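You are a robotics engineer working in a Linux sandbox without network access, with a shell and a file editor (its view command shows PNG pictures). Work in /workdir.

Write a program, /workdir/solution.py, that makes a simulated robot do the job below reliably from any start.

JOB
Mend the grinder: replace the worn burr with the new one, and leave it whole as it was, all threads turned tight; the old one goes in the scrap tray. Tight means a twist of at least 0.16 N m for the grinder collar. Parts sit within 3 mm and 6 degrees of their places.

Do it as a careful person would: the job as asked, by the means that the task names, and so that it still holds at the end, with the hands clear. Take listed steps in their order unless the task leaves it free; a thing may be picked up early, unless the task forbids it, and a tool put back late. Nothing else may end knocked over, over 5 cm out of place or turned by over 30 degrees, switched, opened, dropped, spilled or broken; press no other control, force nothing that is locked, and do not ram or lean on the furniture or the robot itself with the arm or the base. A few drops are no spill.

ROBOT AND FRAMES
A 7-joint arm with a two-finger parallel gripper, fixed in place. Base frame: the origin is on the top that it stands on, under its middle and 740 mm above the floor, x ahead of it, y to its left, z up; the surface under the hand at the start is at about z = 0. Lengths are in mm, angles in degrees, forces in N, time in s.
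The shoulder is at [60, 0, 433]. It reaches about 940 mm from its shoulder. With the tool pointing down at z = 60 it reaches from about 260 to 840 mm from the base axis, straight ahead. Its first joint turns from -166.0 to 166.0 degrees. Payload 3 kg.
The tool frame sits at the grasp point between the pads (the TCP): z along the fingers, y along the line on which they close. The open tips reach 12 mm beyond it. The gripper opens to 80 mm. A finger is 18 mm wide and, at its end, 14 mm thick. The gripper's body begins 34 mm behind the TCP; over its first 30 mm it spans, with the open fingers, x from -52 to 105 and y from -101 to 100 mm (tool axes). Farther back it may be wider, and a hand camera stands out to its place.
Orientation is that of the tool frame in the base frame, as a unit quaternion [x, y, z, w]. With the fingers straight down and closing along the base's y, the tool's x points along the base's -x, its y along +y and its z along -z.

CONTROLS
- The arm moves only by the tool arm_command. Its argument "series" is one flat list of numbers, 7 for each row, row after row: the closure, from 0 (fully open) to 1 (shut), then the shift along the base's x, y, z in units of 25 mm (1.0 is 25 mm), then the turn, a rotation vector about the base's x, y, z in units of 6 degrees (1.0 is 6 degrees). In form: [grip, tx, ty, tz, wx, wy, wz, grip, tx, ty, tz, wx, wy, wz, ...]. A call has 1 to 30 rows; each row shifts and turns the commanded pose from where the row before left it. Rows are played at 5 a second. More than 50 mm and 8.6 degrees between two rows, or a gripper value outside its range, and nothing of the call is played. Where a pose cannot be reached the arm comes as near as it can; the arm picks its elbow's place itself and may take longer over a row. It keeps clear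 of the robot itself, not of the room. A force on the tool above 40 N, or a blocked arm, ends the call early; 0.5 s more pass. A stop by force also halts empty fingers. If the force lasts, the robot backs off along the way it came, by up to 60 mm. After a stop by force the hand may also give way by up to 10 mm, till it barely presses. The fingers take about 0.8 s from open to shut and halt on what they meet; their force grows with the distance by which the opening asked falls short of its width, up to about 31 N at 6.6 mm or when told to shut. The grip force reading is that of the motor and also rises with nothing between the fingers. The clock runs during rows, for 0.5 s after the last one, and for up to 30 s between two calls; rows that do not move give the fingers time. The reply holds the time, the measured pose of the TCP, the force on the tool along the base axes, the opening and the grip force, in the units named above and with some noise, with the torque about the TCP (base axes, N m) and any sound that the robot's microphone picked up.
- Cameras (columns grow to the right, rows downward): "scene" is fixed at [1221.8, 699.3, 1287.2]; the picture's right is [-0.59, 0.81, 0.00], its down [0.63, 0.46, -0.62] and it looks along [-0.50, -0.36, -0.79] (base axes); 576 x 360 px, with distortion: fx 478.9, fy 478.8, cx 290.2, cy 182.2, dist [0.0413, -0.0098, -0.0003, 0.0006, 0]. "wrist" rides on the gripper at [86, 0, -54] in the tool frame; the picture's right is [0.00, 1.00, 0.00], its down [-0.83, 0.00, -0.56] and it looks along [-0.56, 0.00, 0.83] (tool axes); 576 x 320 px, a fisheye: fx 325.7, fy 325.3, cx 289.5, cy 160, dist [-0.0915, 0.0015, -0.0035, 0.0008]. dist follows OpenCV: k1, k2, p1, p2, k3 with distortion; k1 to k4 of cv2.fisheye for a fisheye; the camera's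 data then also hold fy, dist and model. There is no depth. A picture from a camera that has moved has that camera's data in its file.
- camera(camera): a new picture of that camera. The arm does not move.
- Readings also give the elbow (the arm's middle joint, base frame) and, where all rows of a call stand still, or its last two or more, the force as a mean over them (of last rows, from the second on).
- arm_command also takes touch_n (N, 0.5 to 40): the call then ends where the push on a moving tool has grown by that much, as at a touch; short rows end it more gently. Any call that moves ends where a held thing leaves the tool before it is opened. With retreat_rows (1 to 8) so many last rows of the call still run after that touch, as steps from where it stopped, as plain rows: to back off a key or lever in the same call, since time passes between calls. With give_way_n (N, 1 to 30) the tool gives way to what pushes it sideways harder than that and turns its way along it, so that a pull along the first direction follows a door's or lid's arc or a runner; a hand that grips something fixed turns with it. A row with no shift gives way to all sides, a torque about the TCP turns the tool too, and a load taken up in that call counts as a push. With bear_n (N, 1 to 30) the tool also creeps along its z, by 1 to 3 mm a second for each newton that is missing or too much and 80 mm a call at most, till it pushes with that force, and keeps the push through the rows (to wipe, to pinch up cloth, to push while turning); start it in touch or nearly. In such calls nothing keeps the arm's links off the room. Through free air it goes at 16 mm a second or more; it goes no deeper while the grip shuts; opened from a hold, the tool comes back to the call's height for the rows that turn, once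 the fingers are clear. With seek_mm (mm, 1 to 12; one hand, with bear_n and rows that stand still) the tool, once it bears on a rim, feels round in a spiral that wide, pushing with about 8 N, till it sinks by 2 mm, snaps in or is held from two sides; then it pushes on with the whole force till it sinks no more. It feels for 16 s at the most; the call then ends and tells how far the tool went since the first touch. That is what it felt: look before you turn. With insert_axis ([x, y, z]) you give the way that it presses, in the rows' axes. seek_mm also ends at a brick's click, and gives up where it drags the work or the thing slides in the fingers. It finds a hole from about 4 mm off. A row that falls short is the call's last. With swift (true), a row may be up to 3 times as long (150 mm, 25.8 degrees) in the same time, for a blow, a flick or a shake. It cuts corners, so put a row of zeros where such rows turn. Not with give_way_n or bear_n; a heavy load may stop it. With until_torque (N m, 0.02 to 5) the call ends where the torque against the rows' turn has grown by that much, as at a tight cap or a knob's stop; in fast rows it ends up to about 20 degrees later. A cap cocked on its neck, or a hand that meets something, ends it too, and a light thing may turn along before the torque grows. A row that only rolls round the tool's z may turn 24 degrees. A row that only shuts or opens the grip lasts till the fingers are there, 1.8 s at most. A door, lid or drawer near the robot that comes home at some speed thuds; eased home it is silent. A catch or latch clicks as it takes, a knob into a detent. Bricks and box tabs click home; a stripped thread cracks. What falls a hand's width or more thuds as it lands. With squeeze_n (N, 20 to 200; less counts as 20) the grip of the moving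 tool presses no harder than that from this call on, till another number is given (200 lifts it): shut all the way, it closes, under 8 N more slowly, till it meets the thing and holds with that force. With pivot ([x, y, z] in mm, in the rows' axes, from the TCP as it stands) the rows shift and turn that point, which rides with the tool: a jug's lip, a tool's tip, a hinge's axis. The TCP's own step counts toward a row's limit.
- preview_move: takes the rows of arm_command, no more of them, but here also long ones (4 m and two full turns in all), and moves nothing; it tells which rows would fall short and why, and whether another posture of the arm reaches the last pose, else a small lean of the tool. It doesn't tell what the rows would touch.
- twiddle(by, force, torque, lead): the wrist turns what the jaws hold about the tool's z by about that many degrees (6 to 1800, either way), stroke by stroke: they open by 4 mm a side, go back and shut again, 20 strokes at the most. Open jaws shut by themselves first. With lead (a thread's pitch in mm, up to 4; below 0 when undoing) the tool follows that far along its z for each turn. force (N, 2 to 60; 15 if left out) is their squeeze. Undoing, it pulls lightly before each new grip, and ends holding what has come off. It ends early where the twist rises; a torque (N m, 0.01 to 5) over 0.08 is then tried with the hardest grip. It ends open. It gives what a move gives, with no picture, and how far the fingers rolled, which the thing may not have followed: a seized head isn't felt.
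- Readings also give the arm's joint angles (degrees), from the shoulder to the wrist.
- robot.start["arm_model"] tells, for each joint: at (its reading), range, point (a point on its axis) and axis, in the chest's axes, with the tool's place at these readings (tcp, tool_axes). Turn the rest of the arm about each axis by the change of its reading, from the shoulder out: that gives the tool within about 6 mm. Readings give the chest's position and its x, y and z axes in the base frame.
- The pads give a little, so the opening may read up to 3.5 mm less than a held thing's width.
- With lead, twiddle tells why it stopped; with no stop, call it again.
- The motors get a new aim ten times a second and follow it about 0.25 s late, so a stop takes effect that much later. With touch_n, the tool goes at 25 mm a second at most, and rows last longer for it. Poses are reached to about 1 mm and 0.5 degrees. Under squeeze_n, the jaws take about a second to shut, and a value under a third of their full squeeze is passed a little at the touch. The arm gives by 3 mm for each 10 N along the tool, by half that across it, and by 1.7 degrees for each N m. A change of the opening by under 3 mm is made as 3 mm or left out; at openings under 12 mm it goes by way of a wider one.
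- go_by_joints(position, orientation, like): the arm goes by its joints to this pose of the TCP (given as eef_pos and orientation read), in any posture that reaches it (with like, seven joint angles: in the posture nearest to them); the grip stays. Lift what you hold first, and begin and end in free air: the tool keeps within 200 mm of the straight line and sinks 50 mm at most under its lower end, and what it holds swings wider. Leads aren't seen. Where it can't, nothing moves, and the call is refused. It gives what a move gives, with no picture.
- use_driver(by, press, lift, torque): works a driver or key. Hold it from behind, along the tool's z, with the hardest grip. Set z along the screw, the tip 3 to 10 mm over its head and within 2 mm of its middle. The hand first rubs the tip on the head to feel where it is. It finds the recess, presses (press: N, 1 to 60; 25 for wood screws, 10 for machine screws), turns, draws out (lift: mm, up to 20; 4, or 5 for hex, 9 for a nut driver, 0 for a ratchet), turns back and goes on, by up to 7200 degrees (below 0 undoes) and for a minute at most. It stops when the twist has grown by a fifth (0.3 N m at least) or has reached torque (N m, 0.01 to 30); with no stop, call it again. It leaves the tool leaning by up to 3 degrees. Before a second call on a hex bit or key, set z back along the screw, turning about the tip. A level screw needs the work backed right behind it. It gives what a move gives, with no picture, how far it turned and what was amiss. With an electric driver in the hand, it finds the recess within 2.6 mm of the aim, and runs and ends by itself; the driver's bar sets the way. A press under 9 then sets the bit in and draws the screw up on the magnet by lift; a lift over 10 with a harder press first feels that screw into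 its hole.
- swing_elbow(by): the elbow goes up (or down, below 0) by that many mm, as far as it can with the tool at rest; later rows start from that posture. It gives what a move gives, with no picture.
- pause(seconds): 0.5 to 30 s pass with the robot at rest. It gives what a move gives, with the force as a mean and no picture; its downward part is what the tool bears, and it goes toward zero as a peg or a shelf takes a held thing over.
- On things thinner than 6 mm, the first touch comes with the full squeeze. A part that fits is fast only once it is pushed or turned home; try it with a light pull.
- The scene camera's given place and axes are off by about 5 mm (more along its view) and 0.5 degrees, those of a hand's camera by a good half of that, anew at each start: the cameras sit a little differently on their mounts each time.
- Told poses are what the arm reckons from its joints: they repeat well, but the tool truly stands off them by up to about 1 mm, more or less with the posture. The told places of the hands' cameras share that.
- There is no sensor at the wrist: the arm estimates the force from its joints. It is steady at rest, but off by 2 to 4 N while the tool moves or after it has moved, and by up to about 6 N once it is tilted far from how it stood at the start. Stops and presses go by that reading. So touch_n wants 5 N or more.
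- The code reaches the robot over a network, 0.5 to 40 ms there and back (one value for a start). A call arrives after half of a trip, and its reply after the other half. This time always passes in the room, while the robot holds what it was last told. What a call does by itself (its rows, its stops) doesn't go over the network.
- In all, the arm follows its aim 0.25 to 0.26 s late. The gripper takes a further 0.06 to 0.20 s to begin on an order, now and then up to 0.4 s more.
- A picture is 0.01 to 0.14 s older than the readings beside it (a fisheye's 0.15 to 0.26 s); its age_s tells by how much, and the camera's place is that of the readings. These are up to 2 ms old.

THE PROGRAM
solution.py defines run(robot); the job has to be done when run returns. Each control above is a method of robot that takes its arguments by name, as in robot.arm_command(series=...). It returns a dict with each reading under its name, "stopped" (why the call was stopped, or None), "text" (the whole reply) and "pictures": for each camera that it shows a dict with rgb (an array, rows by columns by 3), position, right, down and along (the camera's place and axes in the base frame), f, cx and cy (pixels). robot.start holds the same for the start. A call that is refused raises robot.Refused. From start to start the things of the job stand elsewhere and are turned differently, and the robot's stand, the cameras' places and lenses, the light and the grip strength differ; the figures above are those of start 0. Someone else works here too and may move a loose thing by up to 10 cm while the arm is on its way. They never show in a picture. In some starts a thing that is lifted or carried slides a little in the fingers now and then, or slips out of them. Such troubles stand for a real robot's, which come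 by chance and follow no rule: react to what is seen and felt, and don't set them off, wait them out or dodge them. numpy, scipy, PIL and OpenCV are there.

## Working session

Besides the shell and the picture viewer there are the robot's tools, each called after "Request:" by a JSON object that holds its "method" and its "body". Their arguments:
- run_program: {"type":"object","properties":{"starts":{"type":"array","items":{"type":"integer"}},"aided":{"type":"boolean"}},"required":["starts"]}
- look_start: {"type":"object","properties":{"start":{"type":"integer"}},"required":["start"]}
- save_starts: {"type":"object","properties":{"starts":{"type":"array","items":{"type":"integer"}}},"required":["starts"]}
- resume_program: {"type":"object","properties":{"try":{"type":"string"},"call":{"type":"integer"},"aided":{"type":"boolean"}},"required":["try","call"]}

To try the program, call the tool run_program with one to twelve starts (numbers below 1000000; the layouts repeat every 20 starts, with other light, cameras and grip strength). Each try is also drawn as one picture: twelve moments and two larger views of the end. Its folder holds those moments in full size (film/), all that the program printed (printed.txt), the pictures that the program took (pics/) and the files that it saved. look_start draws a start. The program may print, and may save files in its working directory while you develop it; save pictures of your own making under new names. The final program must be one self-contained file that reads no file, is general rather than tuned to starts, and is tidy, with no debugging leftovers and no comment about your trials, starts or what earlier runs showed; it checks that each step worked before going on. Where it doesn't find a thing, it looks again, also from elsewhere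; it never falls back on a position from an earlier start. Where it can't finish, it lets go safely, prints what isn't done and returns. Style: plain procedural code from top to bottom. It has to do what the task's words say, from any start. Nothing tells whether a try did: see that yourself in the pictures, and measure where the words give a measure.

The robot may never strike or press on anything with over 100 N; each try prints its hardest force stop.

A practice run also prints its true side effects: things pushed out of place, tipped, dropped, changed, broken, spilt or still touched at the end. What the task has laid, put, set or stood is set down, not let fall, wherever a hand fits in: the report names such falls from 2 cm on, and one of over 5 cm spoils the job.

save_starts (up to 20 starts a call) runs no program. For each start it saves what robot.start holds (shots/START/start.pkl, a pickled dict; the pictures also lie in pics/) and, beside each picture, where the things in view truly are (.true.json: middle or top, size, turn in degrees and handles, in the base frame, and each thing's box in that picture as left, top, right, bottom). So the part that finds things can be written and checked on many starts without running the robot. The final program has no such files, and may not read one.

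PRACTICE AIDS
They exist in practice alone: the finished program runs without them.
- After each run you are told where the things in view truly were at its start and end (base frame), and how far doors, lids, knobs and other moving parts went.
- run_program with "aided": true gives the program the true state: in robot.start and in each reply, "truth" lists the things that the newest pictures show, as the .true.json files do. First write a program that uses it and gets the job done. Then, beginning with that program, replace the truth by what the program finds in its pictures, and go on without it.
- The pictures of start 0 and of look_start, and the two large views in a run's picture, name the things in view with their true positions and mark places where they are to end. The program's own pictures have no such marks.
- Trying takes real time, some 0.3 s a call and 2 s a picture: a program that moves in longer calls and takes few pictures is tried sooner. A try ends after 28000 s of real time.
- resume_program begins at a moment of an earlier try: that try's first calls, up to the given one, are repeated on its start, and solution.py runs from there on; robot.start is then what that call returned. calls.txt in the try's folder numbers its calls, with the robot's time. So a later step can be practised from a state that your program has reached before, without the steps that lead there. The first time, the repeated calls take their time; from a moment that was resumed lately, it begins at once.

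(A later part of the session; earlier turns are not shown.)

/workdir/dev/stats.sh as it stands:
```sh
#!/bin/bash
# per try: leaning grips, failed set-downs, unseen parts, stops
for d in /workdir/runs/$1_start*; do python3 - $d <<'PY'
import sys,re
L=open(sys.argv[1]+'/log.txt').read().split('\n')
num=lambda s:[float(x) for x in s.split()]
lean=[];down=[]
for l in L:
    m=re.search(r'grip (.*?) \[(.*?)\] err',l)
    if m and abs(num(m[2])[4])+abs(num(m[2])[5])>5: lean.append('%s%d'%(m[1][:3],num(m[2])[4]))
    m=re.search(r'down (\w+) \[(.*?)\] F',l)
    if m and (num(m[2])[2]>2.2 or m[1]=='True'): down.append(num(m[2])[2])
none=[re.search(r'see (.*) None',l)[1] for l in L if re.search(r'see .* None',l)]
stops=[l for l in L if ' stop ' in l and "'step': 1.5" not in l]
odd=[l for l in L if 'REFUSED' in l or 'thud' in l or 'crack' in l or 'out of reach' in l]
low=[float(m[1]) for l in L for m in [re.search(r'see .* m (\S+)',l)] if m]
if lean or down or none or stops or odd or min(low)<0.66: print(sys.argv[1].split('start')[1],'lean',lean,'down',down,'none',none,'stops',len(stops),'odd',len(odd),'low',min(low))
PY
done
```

```bash
cd /workdir/dev; cmp main.py main_v51.py; wc -l main.py; bash stats.sh 055 2>&1 | tail -30; sed -n 1,330p main.py
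```

```text
1413 main.py
167 lean [] down [12.3] none [] stops 0 odd 0 low 0.75
169 lean [] down [] none ['new burr'] stops 0 odd 0 low 0.64
170 lean ['new-12'] down [12.4] none [] stops 0 odd 0 low 0.68
172 lean ['lid-13'] down [] none [] stops 0 odd 0 low 0.79
173 lean ['new12'] down [] none [] stops 0 odd 0 low 0.71
174 lean [] down [] none [] stops 0 odd 2 low 0.6
175 lean ['new-36'] down [] none [] stops 0 odd 0 low 0.72
176 lean [] down [2.7] none [] stops 0 odd 0 low 0.7
177 lean [] down [] none [] stops 0 odd 0 low 0.63
178 lean [] down [11.9] none [] stops 0 odd 0 low 0.72
"""Replaces the worn burr of a coffee grinder.

The grinder is taken apart from the top, the worn burr is laid in the scrap tray, and the stack is
built up again on the new burr. Every part is found by fitting its outline to the hand camera's picture.
A pose of the tool is [x, y, z, yaw, pitch, roll], with zero angles for fingers straight down.
"""
import cv2
import numpy as np
from scipy import ndimage
from scipy.optimize import least_squares
from scipy.spatial.transform import Rotation

UP = np.array([0.0, 0.0, 1.0])
FLAT = np.array([1.0, 1.0, 0.0])
DOWN = Rotation.from_quat([0, 1, 0, 0])
SHOULDER = np.array([60.0, 0.0, 433.0])
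CAMERA_AT = np.array([86.0, 0.0, -54.0])
HAND_SECTION = [(-36, -100), (-34, -68), (-30, -37), (-4, -34), (24, -37), (34, -68), (36, -100)]  # x and z, over its whole width
MOUNT_SECTION = [(-52, -100), (-52, -70), (-52, -43), (62, -40), (99, -50), (105, -80)]  # x and z of the camera and its mount
HAND_BODY = np.array([(x, y, z) for x, z in HAND_SECTION for y in np.linspace(-100, 100, 13)]
                     + [(x, y, z) for x, z in MOUNT_SECTION for y in np.linspace(-35, 35, 6)])
ARM_SPHERES = np.array([(0, 0, 55), (0, 80, 55), (-75, 80, 45), (-150, 50, 55), (-230, 0, 65)])  # along joints 5 and 6; radius
TWISTS = np.array([0, 0, 1, 0, 1, 0, 0])  # the joints that take the arm out of its plane
SURVEY_HEIGHT = 480
ROUTE_HEIGHT = 340
HOVER = 38
TRAY_FLOOR = 4
GRINDER_TOP = 106
GRINDER_BLOCKS = [(-27.5, 87.5, 60, 20), (5, 46, 50, 105), (-58, 22, 18, 92)]  # base, housing, chute: offset, half length, half width, top
LEAFLET_SLOPE = 1.8
THREAD_PITCH = 2.0
THREAD_LENGTH = 6.0
TIGHT_TORQUE = 0.4
STAND_UP_PATH = np.array([(82, 94), (72, 94), (50, 101), (15, 105), (-25, 101)])  # x and z of the TCP as it tips that hopper back

# profile: (radius, height) corners of the turned part; edges: the corners that show as lines, under: from below only;
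# face: a circle on its top, whose warmth and brightness lie in the given ranges relative to the bench;
# home: height of its foot in the grinder; sunk: how much of it is hidden there; over: the part that centres it there;
# hold, side: where the TCP grips it; width: the opening then; open: the opening to go round it.
DARK = dict(warmth=(-9, -1.0), brightness=(-9, -0.2))
STEEL = dict(warmth=(-9, -0.9), brightness=(-1.2, 9))
BURR = dict(profile=[(15, 0.6), (21, 0.6), (21, 22.8), (19.8, 24), (16.5, 24), (14.9, 22.3)], edges=[1, 2, 5], under=[0],
            face=(18, 24), home=105, sunk=14, over='seat', hold=28.5, side=0, width=41, open=62)
PARTS = {
    'lid': dict(DARK, profile=[(0, 0), (42, 0), (42, 7), (46.8, 7), (47, 9.6), (45.5, 11), (11, 11.4), (11, 27.5), (9.5, 29), (0, 29)],
                edges=[3, 4, 6, 7], under=[1], face=(30, 11), home=224, over='hopper', hold=25, side=0, width=21, open=50),
    'hopper': dict(profile=[(12, -0.6), (15.9, -0.6), (15.9, 12), (25.2, 12), (25, 31.8), (46.2, 64), (46.2, 87), (43.7, 87),
                            (43.7, 64.3), (22.5, 32.2), (12, 24)],
                   edges=[1, 3, 4, 5, 6, 7, 8, 9], under=[0], face=(17, 28), warmth=(-9, 0.3), brightness=(-9, -0.5),
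                   home=143, sunk=13, over='collar', hold=81, side=44.8, width=2.5, open=24),
    'collar': dict(DARK, profile=[(25, 0), (28.9, 0.2), (29, 46.1), (28, 47), (18, 47), (16.5, 45.7), (16.5, 33), (25, 33)],
                   edges=[1, 2, 5], under=[0, 6], face=(23, 47), home=109, over='ring', hold=39, side=0, width=57, open=80),
    'ring': dict(profile=[(11, 0), (14.5, 0), (14.5, 5.6), (22.6, 5.6), (22.6, 15.2), (21.7, 16), (13, 16), (11, 14)],
                 edges=[3, 4, 7], under=[0, 1], face=(17, 16), warmth=(-9, -0.8), brightness=(0.2, 9),
                 home=124, over='new burr', hold=15, side=0, width=44.5, open=66),
    'worn burr': dict(BURR, warmth=(-0.9, 9), brightness=(-9, -0.8)),
    'new burr': dict(BURR, **STEEL),
    'seat': dict(BURR, **STEEL, profile=[(22.1, 0), (24.3, 0), (24.3, 13.8), (22.1, 13.4)], edges=[2, 3], face=(23.2, 14), sunk=0),
}

state = {}


class Setback(Exception):
    """A step went wrong in a way that another attempt may mend."""


class Stuck(Exception):
    """The job cannot be finished."""


# ---------------------------------------------------------------- geometry

def unit(v):
    return v / np.maximum(np.linalg.norm(v, axis=-1, keepdims=True), 1e-9)


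def apart(a, b):
    return np.linalg.norm(a[..., :2] - b[..., :2], axis=-1)


def azimuth(point):
    return heading(point[..., :3] - SHOULDER)


def outward(point):
    return unit((point[..., :3] - SHOULDER) * FLAT)


def lean(axis):
    return np.degrees(np.arccos(np.clip(axis[2], -1, 1)))


def heading(direction):
    return np.degrees(np.arctan2(direction[..., 1], direction[..., 0]))


def circle(radius, z, count=16):
    a = np.arange(count) * 2 * np.pi / count
    return np.stack([radius * np.cos(a), radius * np.sin(a), z + 0 * a], 1)


def plane_grid(centre, half, z, step):
    span = np.arange(-half, half + step / 2, step)
    x, y = np.meshgrid(centre[0] + span, centre[1] + span)
    return np.stack([x, y, z + 0 * x], -1)


def turn_between(a, b):
    across = np.cross(a, b)
    return Rotation.from_rotvec(unit(across) * np.arctan2(np.linalg.norm(across), a @ b))


def orientation(pose):
    return Rotation.from_euler('ZYX', np.array(pose)[..., 3:], degrees=True) * DOWN


def make_pose(point, rotation, near_yaw):
    angles = (rotation * DOWN.inv()).as_euler('ZYX', degrees=True)
    angles[0] += 360 * np.round((near_yaw - angles[0]) / 360)
    return np.array([*point, *angles])


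def shifted(pose, by):
    return pose + np.array([*by, 0, 0, 0])


def backed(pose, distance):
    return shifted(pose, orientation(pose).apply([0, 0, -distance]))


def beyond(*excess):
    """The distance from a block, given how far a point lies outside each pair of its faces; below zero inside it."""
    return np.sqrt(sum(np.maximum(e, 0) ** 2 for e in excess)) + np.minimum(np.maximum.reduce(excess), 0)


def seen_along(points, centre, yaw):
    """The coordinates of points from centre, along the heading yaw and to the left of it."""
    x, y, yaw = points[..., 0] - centre[0], points[..., 1] - centre[1], np.radians(yaw)
    return x * np.cos(yaw) + y * np.sin(yaw), y * np.cos(yaw) - x * np.sin(yaw)


def size(name):
    """Radius and height of a part."""
    return np.max(PARTS[name]['profile'], 0)


def middle_of(name, place):
    return place['foot'] + size(name)[1] / 2 * place['axis']


def depth(name, axis):
    """How far a part with this axis reaches below its foot."""
    return np.max(np.array(PARTS[name]['profile']) @ [np.linalg.norm(axis[:2]), -axis[2]])


# ---------------------------------------------------------------- pictures

def camera_frame(pic, mount=None):
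    """Place and axes of a camera; for the hand's camera with the measured error of its mount."""
    if pic['model'] != 'fisheye':
        return pic['position'], pic['axes']
    mount = state['mount'] if mount is None else mount
    turn = Rotation.from_rotvec(mount[3:], degrees=True).as_matrix()
    return pic['position'] + mount[:3] @ pic['axes'], turn @ pic['axes']


def project(pic, points, mount=None):
    eye, axes = camera_frame(pic, mount)
    x, y, z = np.moveaxis((points - eye) @ axes.T, -1, 0)
    k = pic['dist']
    if pic['model'] == 'fisheye':
        rho = np.maximum(np.hypot(x, y), 1e-9)
        angle = np.arctan2(rho, z)
        q = np.minimum(angle, 1.3) ** 2
        scale = angle * (1 + q * (k[0] + q * (k[1] + q * (k[2] + q * k[3])))) / rho
    else:
        z = np.maximum(z, 1e-3)
        q = np.minimum((x * x + y * y) / z ** 2, 1)
        scale = (1 + q * (k[0] + q * (k[1] + q * k[4]))) / z
    return np.stack([pic['f'] * x * scale + pic['cx'], pic['fy'] * y * scale + pic['cy']], -1)


def sample(image, uv, outside=np.nan):
    flat = uv.reshape(-1, 2)
    rows = np.resize(flat, (len(flat) // 1000 + 1, 1000, 2)).astype(np.float32)
    found = cv2.remap(image, rows, None, cv2.INTER_LINEAR, borderValue=[outside] * 4)
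    return found.reshape(-1, *image.shape[2:])[:len(flat)].reshape(*uv.shape[:-1], *image.shape[2:])


def share(pic, mask, points):
    """The share of each set of points that falls on the mask."""
    return sample(np.float32(mask), project(pic, points), 0).mean(-1)


def prepare(picture, reading):
    """A picture with its linear light, its colours relative to the bench's wood, and the hand's state."""
    pic = dict(picture, position=np.array(picture['position'], float), tcp=np.array(reading['eef_pos'], float),
               tool=Rotation.from_quat(reading['orientation']).as_matrix(), opening=reading['opening'])
    u, _, vt = np.linalg.svd(np.array([pic['right'], pic['down'], pic['along']], float))
    pic['axes'] = u @ vt
    pic['light'] = cv2.GaussianBlur((pic['rgb'].astype(np.float32) / 255) ** 2.2, (0, 0), 0.6)
    red, green, blue = np.moveaxis(np.log(cv2.GaussianBlur(pic['light'], (0, 0), 0.8) + 0.002), -1, 0)
    colours = np.stack([red - green, green - blue, green], -1)
    if pic['model'] not in state['wood']:
        brown = ((colours > [0.35, 0.5, -4]) & (colours < [1.2, 1.8, 0])).all(-1)
        state['wood'][pic['model']] = np.median(colours[brown], 0) if brown.any() else np.array([0.7, 1.0, -2.0])
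    wood = state['wood'][pic['model']]
    woody = (np.abs(colours - wood) < [0.2, 0.25, 2]).all(-1)
    pic['tint'] = colours - np.float32(np.median(colours[woody], 0) if woody.mean() > 0.03 else wood)
    return pic


def is_wood(pic):
    red, yellow, bright = np.moveaxis(pic['tint'], -1, 0)
    return (np.abs(red) < 0.3) & (np.abs(yellow) < 0.55) & (bright > -1.8) & (red + yellow > -0.6)


def is_red(pic):
    return (pic['tint'][..., 0] > 0.6) & (pic['tint'][..., 1] < -0.3)


def is_yellow(pic):
    red, yellow, bright = np.moveaxis(pic['tint'], -1, 0)
    return (yellow > 0.45 + 1.5 * np.maximum(red, 0)) & (red < 0.3) & (bright > -1.5)


def is_dark(pic):
    red, yellow, bright = np.moveaxis(pic['tint'], -1, 0)
    return (red + yellow < -1.1) & (bright < -0.7)


def is_paper(pic):
    red, yellow, bright = np.moveaxis(pic['tint'], -1, 0)
    return (red + yellow < -0.9) & (bright > 0.2)


def behind_fingers(pic, points):
    local = (points - pic['tcp']) @ pic['tool']
    hidden = np.zeros(points.shape[:-1], bool)
    for x in (-11, 0, 11):
        part = (CAMERA_AT[0] - x) / np.maximum(CAMERA_AT[0] - local[..., 0], 1e-3)
        y = np.abs(local[..., 1]) * part - pic['opening'] / 2
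        z = CAMERA_AT[2] + (local[..., 2] - CAMERA_AT[2]) * part
        hidden |= (part < 1) & (z < 15) & (y > -3) & (y < 20 + 1.5 * np.maximum(5 - z, 0))
    return hidden


# ---------------------------------------------------------------- finding the parts in a picture

def part_frame(pic, foot, axis):
    """Axes of a part, z along its axis and x towards the camera, and the camera's place in them."""
    eye = camera_frame(pic)[0] - foot
    x = unit(eye - (eye @ axis) * axis)
    axes = np.array([x, np.cross(axis, x), axis])
    return axes, axes @ eye


def outline(name, eye):
    """The lines that a part shows to an eye in its own frame: points, tangents and corner numbers (-1 on a flank)."""
    profile = np.array(PARTS[name]['profile'], float)
    points, tangents, corners = [], [], []
    for i in PARTS[name]['edges'] + (PARTS[name]['under'] if eye[2] < 0 else []):
        ring = circle(*profile[i], int(2.5 * profile[i, 0]))
        points.append(ring)
        tangents.append(unit(np.cross(UP, ring)))
        corners += [i] * len(ring)
    for start, end in zip(profile, profile[1:]):
        dr, dz = end - start
        cosine = (start[0] + dr / max(dz, 1e-6) * (eye[2] - start[1])) / eye[0]
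        if dz > 6 and abs(cosine) < 1:
            r, z = np.linspace(start, end, int(dz / 2.5) + 2)[1:-1].T
            for sine in np.sqrt(1 - cosine ** 2) * np.array([-1, 1]):
                points.append(np.stack([r * cosine, r * sine, z], 1))
                tangents.append(np.tile(unit(np.array([dr * cosine, dr * sine, dz])), (len(r), 1)))
                corners += [-1] * len(r)
    points, tangents = np.vstack(points), np.vstack(tangents)
    solid = cv2.fillPoly(np.zeros((400, 200), np.uint8), [np.int32(np.round(profile * 4 + [0, 8]))], 1)
    solid = cv2.erode(solid, np.ones((3, 3)))
    rays = points[:, None] + unit(eye - points)[:, None] * np.arange(1.0, 100)[:, None]
    r = np.minimum(np.hypot(rays[..., 0], rays[..., 1]) * 4 + 0.5, 199).astype(int)
    z = np.clip(rays[..., 2] * 4 + 8.5, 0, 399).astype(int)
    seen = ~solid[z, r].any(1)
    return points[seen], tangents[seen], np.array(corners)[seen]


def find_edges(pic, points, tangents, reach):
    """The picture's nearest clear edge across each point: its pixel, normal and weight, and whether it is in view."""
    uv = project(pic, points)
    along = unit(project(pic, points + 0.5 * tangents) - uv)
    normal = along[:, ::-1] * [1, -1]
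    steps = np.arange(-reach - 1, reach + 1.01, 0.5)
    strip = uv[:, None, None] + steps[:, None, None] * normal[:, None, None] + np.arange(-2, 3)[:, None] * along[:, None, None]
    light = sample(pic['light'], strip).mean(2)
    in_view = np.isfinite(light).all((1, 2)) & ~behind_fingers(pic, points)
    light = np.nan_to_num(light)
    slope = np.sqrt(((light[:, 2:] - light[:, :-2]) ** 2).mean(2))
    left, mid, right = slope[:, :-2], slope[:, 1:-1], slope[:, 2:]
    peaks = np.where((mid >= left) & (mid > right), mid / (light[:, 2:-2].mean(2) + 0.01), 0)
    best = np.argmax(np.sqrt(peaks) * np.exp(-0.7 * (steps[2:-2] / reach) ** 2), 1)
    left, mid, right, strength = (values[np.arange(len(uv)), best] for values in (left, mid, right, peaks))
    shift = steps[2:-2][best] + 0.25 * np.clip((right - left) / np.maximum(2 * mid - left - right, 1e-6), -1, 1)
    return uv + shift[:, None] * normal, normal, np.minimum(strength / 0.12, 1) * in_view, in_view


def fit_part(pics, name, foot, axis=UP, slack=(5, 5, 0, 0, 0, 0), reaches=(3, 2, 2), frame=np.eye(3)):
    """Pulls a part's outline onto the pictures' edges; slack is how freely it shifts along and turns about the frame's axes."""
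    middle = size(name)[1] / 2
    hidden = PARTS[name].get('sunk', 0) - abs(foot[2] - PARTS[name]['home'])

    def moved(x):
        shift, turn = (x * slack).reshape(2, 3) @ frame.T
        turned = Rotation.from_rotvec(turn, degrees=True).apply(axis)
        return foot + shift + middle * (axis - turned), turned

    def misses(x):
        place, turned = moved(x)
        pixels = [project(pic, local @ part_frame(pic, place, turned)[0] + place) for pic, local in zip(pics, outlines)]
        return ((np.vstack(pixels) - uv) * normal).sum(1)

    x = np.zeros(6)
    for reach in reaches:
        outlines, edges = [], []
        for pic in pics:
            axes, eye = part_frame(pic, *moved(x))
            local, tangents, _ = outline(name, eye)
            shown = local[:, 2] >= hidden
            outlines.append(local[shown])
            edges.append(find_edges(pic, local[shown] @ axes + moved(x)[0], tangents[shown] @ axes, reach))
        uv, normal, weight, in_view = map(np.concatenate, zip(*edges))
```

```bash
cd /workdir/dev; sed -n 330,700p main.py
```

```text
        uv, normal, weight, in_view = map(np.concatenate, zip(*edges))
        miss = misses(x)
        slopes = np.array([(misses(x + 1e-3 * e) - miss) / 1e-3 if s else 0 * miss for e, s in zip(np.eye(6), slack)])
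        for _ in range(3):
            trust = slopes * weight / (1 + (3 * miss / reach) ** 2) / 4
            step = np.linalg.solve(trust @ slopes.T + np.eye(6), trust @ miss + x)
            x, miss = x - step, miss - step @ slopes
    match = (weight * np.exp(-0.5 * miss ** 2)).sum() / max(in_view.sum(), 0.4 * len(in_view))
    return dict(foot=moved(x)[0], axis=moved(x)[1], match=match)


def best_fit(fits, least=0):
    """The fit that matches best, or None if none matches that well."""
    return max((fit for fit in fits if fit and fit['match'] >= least), key=lambda fit: fit['match'], default=None)


def has_colour(name, tint):
    warmth, brightness = tint[..., 0] + tint[..., 1], tint[..., 2]
    (least_warm, most_warm), (darkest, brightest) = PARTS[name]['warmth'], PARTS[name]['brightness']
    return (least_warm < warmth) & (warmth < most_warm) & (darkest < brightness) & (brightness < brightest)


def edge_directions(pic, grid, step):
    """The picture's edges on a level grid, as complex numbers: how clear each is, and twice the angle of its normal."""
    view = cv2.GaussianBlur(sample(pic['light'], project(pic, grid)), (0, 0), 1.0)
    dy, dx = np.gradient(np.log(view + 0.01), axis=(0, 1))
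    slope = np.nan_to_num(((dx + 1j * dy) ** 2).mean(2))
    return slope / (np.abs(slope) + 0.004 * step ** 2)


def agreement(edges, cells, normals, rim):
    """How well lines with these normals, so many cells away, agree with the edges; for each cell inside the rim."""
    columns, rows = np.clip(np.round(cells[:, :2]), -rim, rim).astype(int).T + rim
    kernel = np.zeros((2 * rim + 1, 2 * rim + 1), complex)
    np.add.at(kernel, (rows, columns), np.exp(2j * np.radians(heading(normals))))
    return sum(cv2.filter2D(np.float32(side(edges)), -1, np.float32(side(kernel))) for side in (np.real, np.imag))[rim:-rim, rim:-rim]


def circle_scores(pic, name, foot, half, step):
    """How well the circles of an upright part agree with the picture at each place of a square round foot."""
    axes, eye = part_frame(pic, foot, UP)
    local, _, corners = outline(name, eye)
    rim = int(50 / step)
    total = 0
    for i in PARTS[name]['edges']:
        grid = plane_grid(foot, half + rim * step, foot[2] + PARTS[name]['profile'][i][1], step)
        points = local[corners == i] @ axes
        total = total + agreement(edge_directions(pic, grid, step), points / step, points, rim)
    return total / (corners >= 0).sum()


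def likely_places(pic, name, foot, half):
    """The places at the height of foot and within half of it where the circles and colour of an upright part show best."""
    step = 0.5 if half <= 30 else 1.0 if half <= 200 else 2.0
    scores = circle_scores(pic, name, foot, half, step)
    peaks = (scores == ndimage.maximum_filter(scores, 7)) & (scores > 0.3)
    places = plane_grid(foot, half, foot[2], step)[peaks][np.argsort(-scores[peaks])]
    faces = sample(pic['tint'], project(pic, places[:60, None] + circle(*PARTS[name]['face'], 32)), 0)
    return places[:60][has_colour(name, np.median(faces, 1))][:4]


def find_upright(pic, name, foot, half):
    """The part standing at the height of foot and within half of it, or None."""
    return best_fit([fit_part([pic], name, place) for place in likely_places(pic, name, foot, half)], 0.55)


def find_leaning(pic, name, foot):
    """The part near foot, free to have risen and leant."""
    fit = fit_part([pic], name, foot, UP, (4, 4, 4, 5, 5, 0), (8, 5, 3, 2, 2))
    if fit['match'] > 0.7:
        return fit
    height, shifts, axes = size(name)[1], [np.zeros(3), 5 * UP, -5 * UP, *circle(5, 0, 4)], [UP, *unit(UP + circle(0.2, 0, 4))]
    return best_fit([fit] + [fit_part([pic], name, foot + shift + height * (UP - axis), axis, (6, 6, 6, 10, 10, 0), (12, 8, 5, 3, 2, 2))
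                             for shift in shifts for axis in axes])


def onto_level(pic, points, z):
    """Where the camera's rays through the points meet the level z."""
    camera = camera_frame(pic)[0]
    return camera + (points - camera) * (z - camera[2]) / (points - camera)[..., 2:]


def likely_patches(pics, name, near, half):
    """The places at the level of near and within half of it where the views show a patch of the part's colour and size."""
    grid = plane_grid(near, half, near[2], 4)
    views = np.array([sample(np.float32(has_colour(name, pic['tint'])), project(pic, grid)) for pic in pics])
    coloured = np.nansum(views, 0) / (np.isfinite(views).sum(0) + 0.3)
    width = size(name)[0] / 10
    patches = ndimage.gaussian_filter(coloured, width) - 0.7 * ndimage.gaussian_filter(coloured, 2.5 * width)
    peaks = (patches == ndimage.maximum_filter(patches, 7)) & (patches > 0.08)
    return grid[peaks][np.argsort(apart(grid[peaks], near) / 1000 - patches[peaks])]


def likely_poses(pics, name, patch, floor):
    """For each tilt and range of headings, the pose near the patch, on the floor or a little over it, that agrees best with the views."""
    def placed(axis):
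        foot = (patch - height / 2 * axis) * FLAT + (floor + depth(name, axis)) * UP
        middle, scores = foot + height / 2 * axis, 0
        for pic, directions in zip(pics, edges):
            axes, eye = part_frame(pic, foot, axis)
            local, tangents, _ = outline(name, eye)
            points, ahead = onto_level(pic, foot + np.array([local, local + tangents]) @ axes, patch[2])
            found = agreement(directions, (points - onto_level(pic, middle, patch[2])) / 2, np.cross(UP, ahead - points), rim)
            scores += sample(found, (onto_level(pic, middle + shifts, patch[2]) - patch)[:, :2] / 2 + 24, 0) / max(len(points), 1)
        return dict(foot=foot + shifts[scores.argmax()], axis=axis, match=scores.max())

    height, rim = size(name)[1], int(np.hypot(*size(name) * [1, 0.5]) * 0.7)
    edges = [edge_directions(pic, plane_grid(patch, 2 * (rim + 24), patch[2], 2), 2) for pic in pics]
    shifts = np.vstack([plane_grid(np.zeros(2), 28, z, 2).reshape(-1, 3) for z in (0, 4, 8, 12)])
    tilts = np.radians(np.arange(0, 91 if 'burr' in name else 181, 22.5))  # a burr is the same either way up
    cones = [circle(np.sin(tilt), np.cos(tilt), 1 + int(24 * np.sin(tilt))) for tilt in tilts]
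    return [best_fit(map(placed, axes)) for cone in cones for axes in np.array_split(cone, 1 + len(cone) // 7)]


def colour_share(pics, name, fit):
    """The share of a fit's surface that has the part's colour in the views."""
    local = np.vstack([circle(0.9 * r, z, 12) for r, z in PARTS[name]['profile']])
    points = fit['foot'] + local @ part_frame(pics[0], fit['foot'], fit['axis'])[0]
    coloured = np.array([sample(np.float32(has_colour(name, pic['tint'])), project(pic, points)) for pic in pics])
    return np.nansum(coloured) / (np.isfinite(coloured).sum() + 1)


def hollowness(pics, centre, normal):
    """How much darker an end of the collar is inside its rim. That tells the open end from the flat top."""
    contrasts = [0.6]
    for pic in pics:
        axes, eye = part_frame(pic, centre, normal)
        if unit(eye)[2] > 0.1:
            rim, inside = (sample(pic['tint'], project(pic, centre + circle(r, 0, 32) @ axes), 0)[:, 2] for r in (27, 20))
            contrasts.append(np.median(rim - inside))
    return np.mean(contrasts)


def fit_freely(pics, name, guess):
    """Fits a part to several views in any attitude."""
    def fit_from(foot, axis):
        return fit_part(pics, name, foot, axis, (4, 4, 4, 8, 8, 8), (8, 5, 3, 2, 2))

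    fit = fit_from(guess['foot'], guess['axis'])
    foot, top, axis = fit['foot'], fit['foot'] + size(name)[1] * fit['axis'], fit['axis']
    return fit_from(top, -axis) if name == 'collar' and hollowness(pics, top, axis) > hollowness(pics, foot, -axis) else fit


def calibrate(pics, foot):
    """Finds the error of the hand camera's mount from views of the lid, and returns the lid's place."""
    def misses(x):
        found = [((project(pic, rim + [*x[6:], foot[2]], x[:6]) - uv) * normal).sum(1) * weight for pic, rim, uv, normal, weight in views]
        return np.concatenate([*found, x[:3] / 2, x[3:6] / 0.2])

    for _ in range(2):
        views = []
        for pic in pics:
            fit = best_fit([fit_part([pic], 'lid', foot + shift, UP, (6, 6, 4, 0, 0, 0), (12, 8, 5, 3, 2)) for shift in (0, *circle(4, 0, 3))])
            if fit['match'] > 0.5:
                axes, eye = part_frame(pic, fit['foot'], UP)
                local, tangents, corners = outline('lid', eye)
                rim, tangents = local[corners >= 0] @ axes, tangents[corners >= 0] @ axes
                uv, normal, weight, _ = find_edges(pic, rim + fit['foot'], tangents, 2)
                miss = np.linalg.norm(project(pic, rim + fit['foot']) - uv, axis=1)
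                views.append((pic, rim, uv, normal, np.sqrt(weight / (1 + 4 * miss ** 2))))
        if len(views) < len(pics) - 2:
            raise Setback('the lid was not seen in enough views')
        x = least_squares(misses, [*state['mount'], *foot[:2]]).x
        state['mount'], foot = x[:6], np.array([*x[6:], foot[2]])
    return foot


def guess_grinder(pic):
    """Places where a red box shows under a dark neck and a round dark lid, the likeliest first."""
    grid = plane_grid(SHOULDER, 800, 0, 10)
    red = share(pic, is_red(pic), grid[..., None, :] + np.vstack([circle(45, z, 12) for z in (40, 65, 90)]))
    lid = share(pic, is_dark(pic), grid[..., None, :] + np.vstack([circle(36, 235), circle(15, 235, 6), circle(15, 140, 6)]))
    beside = share(pic, is_dark(pic), grid[..., None, :] + circle(64, 235))
    score = np.minimum(red / 0.3, 1) * lid ** 2 * (1 - 0.7 * beside)
    peaks = (score == ndimage.maximum_filter(score, 15)) & (score > 0.05)
    return list(grid[peaks][np.argsort(-score[peaks])][:3])


def find_heading(pics, centre):
    """The heading at which the grinder's base covers the least wood and has the most of it close round."""
    def wood_along(margin, z):
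        offset, length, width, _ = GRINDER_BLOCKS[0]
        corners = np.array([(1, 1, 0), (-1, 1, 0), (-1, -1, 0), (1, -1, 0)]) * [length + margin, width + margin, 0] + [offset, 0, z]
        points = centre + np.linspace(corners, np.roll(corners, 1, 0), 20).reshape(-1, 3) @ turns
        return sum(share(pic, is_wood(pic), points) for pic in pics)

    turns = Rotation.from_rotvec(np.outer(np.arange(360), -UP), degrees=True).as_matrix()
    return np.argmax(sum(wood_along(margin, 12) - wood_along(-margin, 12) for margin in (2, 6)))


def find_tray(pic, near, half):
    """The yellow tray's middle, size and heading and the share of it that shows, or None."""
    grid = plane_grid(near, half, 20, 2)
    yellow = np.uint8(sample(np.float32(is_yellow(pic)), project(pic, grid), 0) > 0.5)
    labels, count = ndimage.label(ndimage.binary_opening(yellow, iterations=2))
    if not count:
        return None
    points = grid[labels == 1 + np.argmax(np.bincount(labels.ravel())[1:])]
    middle, (length, width), yaw = cv2.minAreaRect(np.float32(points[:, :2]))
    tray = dict(middle=np.array([*middle, TRAY_FLOOR]), length=length, width=width, yaw=yaw, shown=length * width / (140 * 120))
    return tray if 0.15 < tray['shown'] < 1.8 else None


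# ---------------------------------------------------------------- the arm

def arm_chain(joints):
    """For rows of joint angles: points on the joints' axes and the TCP; the joints' axes and the tool's."""
    model = state['arm']
    points = np.tile(np.vstack([model['point'], model['tcp']]) + SHOULDER * UP, (len(joints), 1, 1))
    axes = np.tile(np.vstack([model['axis'], model['tool_axes']]), (len(joints), 1, 1))
    for i in range(7):
        turn = Rotation.from_rotvec(axes[:, i] * (model['at'][i] - joints[:, i, None]), degrees=True).as_matrix()
        points[:, i + 1:] = points[:, i, None] + (points[:, i + 1:] - points[:, i, None]) @ turn
        axes[:, i + 1:] = axes[:, i + 1:] @ turn
    return points, axes


def solve_joints(poses):
    """Joint angles for the poses, with the elbow up and the arm little twisted; and whether the arm gets there."""
    joints = [0, 35, 0, 125, 0, 35, 0] + azimuth(poses)[:, None] * [1, 0, 0, 0, 0, 0, 1] - poses[:, 3:4] * np.eye(7)[6]
    wanted = orientation(poses)
    for pull in np.geomspace(1e-1, 1e-5, 16):
        points, axes = arm_chain(joints)
        turn = wanted * Rotation.from_matrix(axes[:, 7:])
        miss = np.hstack([(poses[:, :3] - points[:, 7]) / 5, turn.as_rotvec(degrees=True)])
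        slopes = np.concatenate([np.cross(axes[:, :7], points[:, 7:] - points[:, :7]) * np.pi / 900, axes[:, :7]], 2)
        normal = slopes @ slopes.transpose(0, 2, 1) + pull * np.diag(TWISTS + 0.1)
        step = np.linalg.solve(normal, slopes @ miss[..., None] - (pull * TWISTS * joints)[..., None])[..., 0]
        joints = joints + step / np.maximum(np.abs(step).max(1, keepdims=True) / 20, 1)
    low, high = np.transpose(state['arm']['range'])
    return joints, (np.abs(miss).max(1) < 0.5) & ((joints > low + 3) & (joints < high - 3)).all(1)


def within_reach(poses):
    """The poses, moved away from the robot or towards it as far as the elbow needs; and their joint angles."""
    poses = poses.copy()
    for _ in range(20):
        joints, reached = solve_joints(poses)
        push = 10.0 * (joints[:, 3] > 171) - 20.0 * (joints[:, 3] < np.where(reached, 32, 60))
        if not push.any():
            break
        poses[:, :3] += push[:, None] * outward(poses)
    return poses, joints


def wrist_bend(joints):
    """How far the wrist is bent in the arm's plane. Near zero, any sideways move would twist the forearm right round."""
    return joints[..., 5] * np.cos(np.radians(joints[..., 4]))


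# ---------------------------------------------------------------- the room round the hand

def grinder_centre():
    return state['where']['seat']['foot'] * FLAT


def in_grinder(place):
    return apart(place['foot'], grinder_centre()) < 40 and place['foot'][2] > 95


def is_tipped(place):
    return lean(place['axis']) > 50


def from_grinder(points):
    x, y = seen_along(points, grinder_centre(), state['heading'])
    return np.minimum.reduce([beyond(np.abs(x - offset) - length, np.abs(y) - width, points[..., 2] - top)
                              for offset, length, width, top in GRINDER_BLOCKS])


def map_leaflet(pics, grid, bare, heights):
    """Corrects the heights for a leaflet that faces the way the grinder does: it leans back from a straight edge of paper."""
    paper = sum(sample(np.float32(is_paper(pic)), project(pic, grid + z * UP), 0) for pic in pics for z in (4, 10)) > 0.9
    edge, lines = grid[paper & ndimage.binary_dilation(bare) & ~bare], []
    for point in edge:
        for yaw in state['heading'] + np.arange(-20, 21):
            behind, along = seen_along(edge, point, yaw)
            lines.append((along[(np.abs(behind) < 6) & (np.abs(along) < 300)], point, yaw))
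    on_line, point, yaw = max(lines, key=lambda line: len(line[0]), default=([], None, None))
    if len(on_line) >= 18:
        behind, along = seen_along(grid, point, yaw)
        aside = np.maximum(on_line.min() - along, along - on_line.max())
        under = (aside < np.where(heights > 200, 25, 10)) & (behind > -20) & (behind < 150)
        heights[under] = LEAFLET_SLOPE * np.maximum(behind[under] + 8, 0)


def map_bench(pics):
    """Maps the bench round the grinder: a cell is no higher than the lowest point over it behind which a camera sees wood.

    The far rim of the bench counts as high, since a wall may stand there.
    """
    centre = grinder_centre()
    state['heading'] = find_heading(pics, centre)
    grid = plane_grid(centre, 640, 0, 10)
    heights = np.full(grid.shape[:2], 300.0)
    for pic in pics:
        clear = cv2.erode(np.float32(is_wood(pic) | is_yellow(pic)), np.ones((2, 2)))
        for z in (0, 15, 30, 50, 70, 90, 110, 130, 160, 190, 220, 260):
            heights[(sample(clear, project(pic, grid + z * UP), 0) > 0.9) & (heights > z)] = z
    bare = ndimage.binary_opening(heights == 0, iterations=3)
    hull = cv2.convexHull(np.argwhere(bare)[:, ::-1].astype(np.int32))
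    bench = cv2.fillConvexPoly(np.zeros(heights.shape, np.uint8), hull, 1) > 0
    inland = 10 * ndimage.distance_transform_edt(bench)
    heights[(inland < 25) | (apart(grid, state['where']['new burr']['foot']) < 40) | (from_grinder(grid) < 50)] = 0
    map_leaflet(pics, grid, bare & (inland > 80), heights)
    plate = (np.abs(grid[..., :2] - [-18, 40]) < [188, 191]).all(-1)
    heights[plate] = 100
    heights[(apart(grid, SHOULDER) < 85) | (apart(grid, centre) > 470) & (inland < 170) & ~plate] = 300
    solid = heights[..., None] > 10 * np.arange(46) + 3
    field = np.where(solid, 4 - 10 * ndimage.distance_transform_edt(solid), 10 * ndimage.distance_transform_edt(~solid) - 6)
    state.update(grid=grid, field=field, inland=inland)


def room_round(points, without=None):
    """Distances from the points to the mapped things, the grinder, the tray and the parts; below zero inside them."""
    cells, tray = (points - state['grid'][0, 0])[..., [1, 0, 2]] / 10, state['tray']
    x, y = seen_along(points, tray['middle'], tray['yaw'])
    from_walls = np.abs(beyond(np.abs(x) - tray['length'] / 2, np.abs(y) - tray['width'] / 2) + 4)
    distances = [ndimage.map_coordinates(state['field'], np.moveaxis(cells, -1, 0), order=1, mode='nearest'),
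                 from_grinder(points), beyond(from_walls - 4, points[..., 2] - 28)]
    for name, place in state['where'].items():
        if name not in (without, state['held']):
            (radius, height), offsets = size(name), points - middle_of(name, place)
            along = offsets @ place['axis']
            across = np.sqrt(np.maximum((offsets ** 2).sum(-1) - along ** 2, 0))
            distances.append(beyond(across - radius, np.abs(along) - height / 2) - 1)
    return np.minimum.reduce(distances)


def hand_spheres(opening):
    """Spheres [x, y, z, radius] in the tool's frame that cover the hand, its camera and what it holds."""
    spheres = [(*point, 0) for point in HAND_BODY]
    spheres += [(0, side * (opening / 2 + out), z, 10) for side in (-1, 1) for out, z in ((7, 2), (22, -22))]
    spheres += [(0, 0, z, 55) for z in (-130, -200)]
    if state['held']:
        foot, axis = state['in_hand']
        turn = turn_between(-UP, axis) * DOWN
        for r, z in PARTS[state['held']]['profile']:
            spheres += [(*point, 0) for point in turn.apply(circle(r, z, 8)) + foot]
    return np.array(spheres, float)


def clearances(poses, joints, opening, without=None):
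    """For each pose, the room round the spheres of the hand, wrist and forearm."""
    spheres = hand_spheres(opening)
    hand = spheres[:, :3] @ orientation(poses).as_matrix().transpose(0, 2, 1)
    points, axes = arm_chain(joints)
    arm = points[:, 5, None] - points[:, 7, None] + ARM_SPHERES[:, :2] @ axes[:, 4:6]
    leeway = [arm @ Rotation.from_rotvec(turn * axes[:, 6], degrees=True).as_matrix() for turn in (-15, 15)]
    radii = np.r_[spheres[:, 3], ARM_SPHERES[:, 2], ARM_SPHERES[:, 2]]
    return room_round(poses[:, None, :3] + np.hstack([hand, *leeway]), without) - radii


# ---------------------------------------------------------------- moving

def measured_pose():
    reply = state['reply']
    point = np.array(reply['eef_pos'], float)
    return make_pose(point, Rotation.from_quat(reply['orientation']), azimuth(point) - reply['joint angles'][6])


def held_place():
    pose = measured_pose()
    foot, axis = state['in_hand']
    return pose[:3] + orientation(pose).apply(foot), orientation(pose).apply(axis)


def record_grip(foot, axis):
    pose = measured_pose()
    state['in_hand'] = orientation(pose).inv().apply([foot - pose[:3], axis])
```

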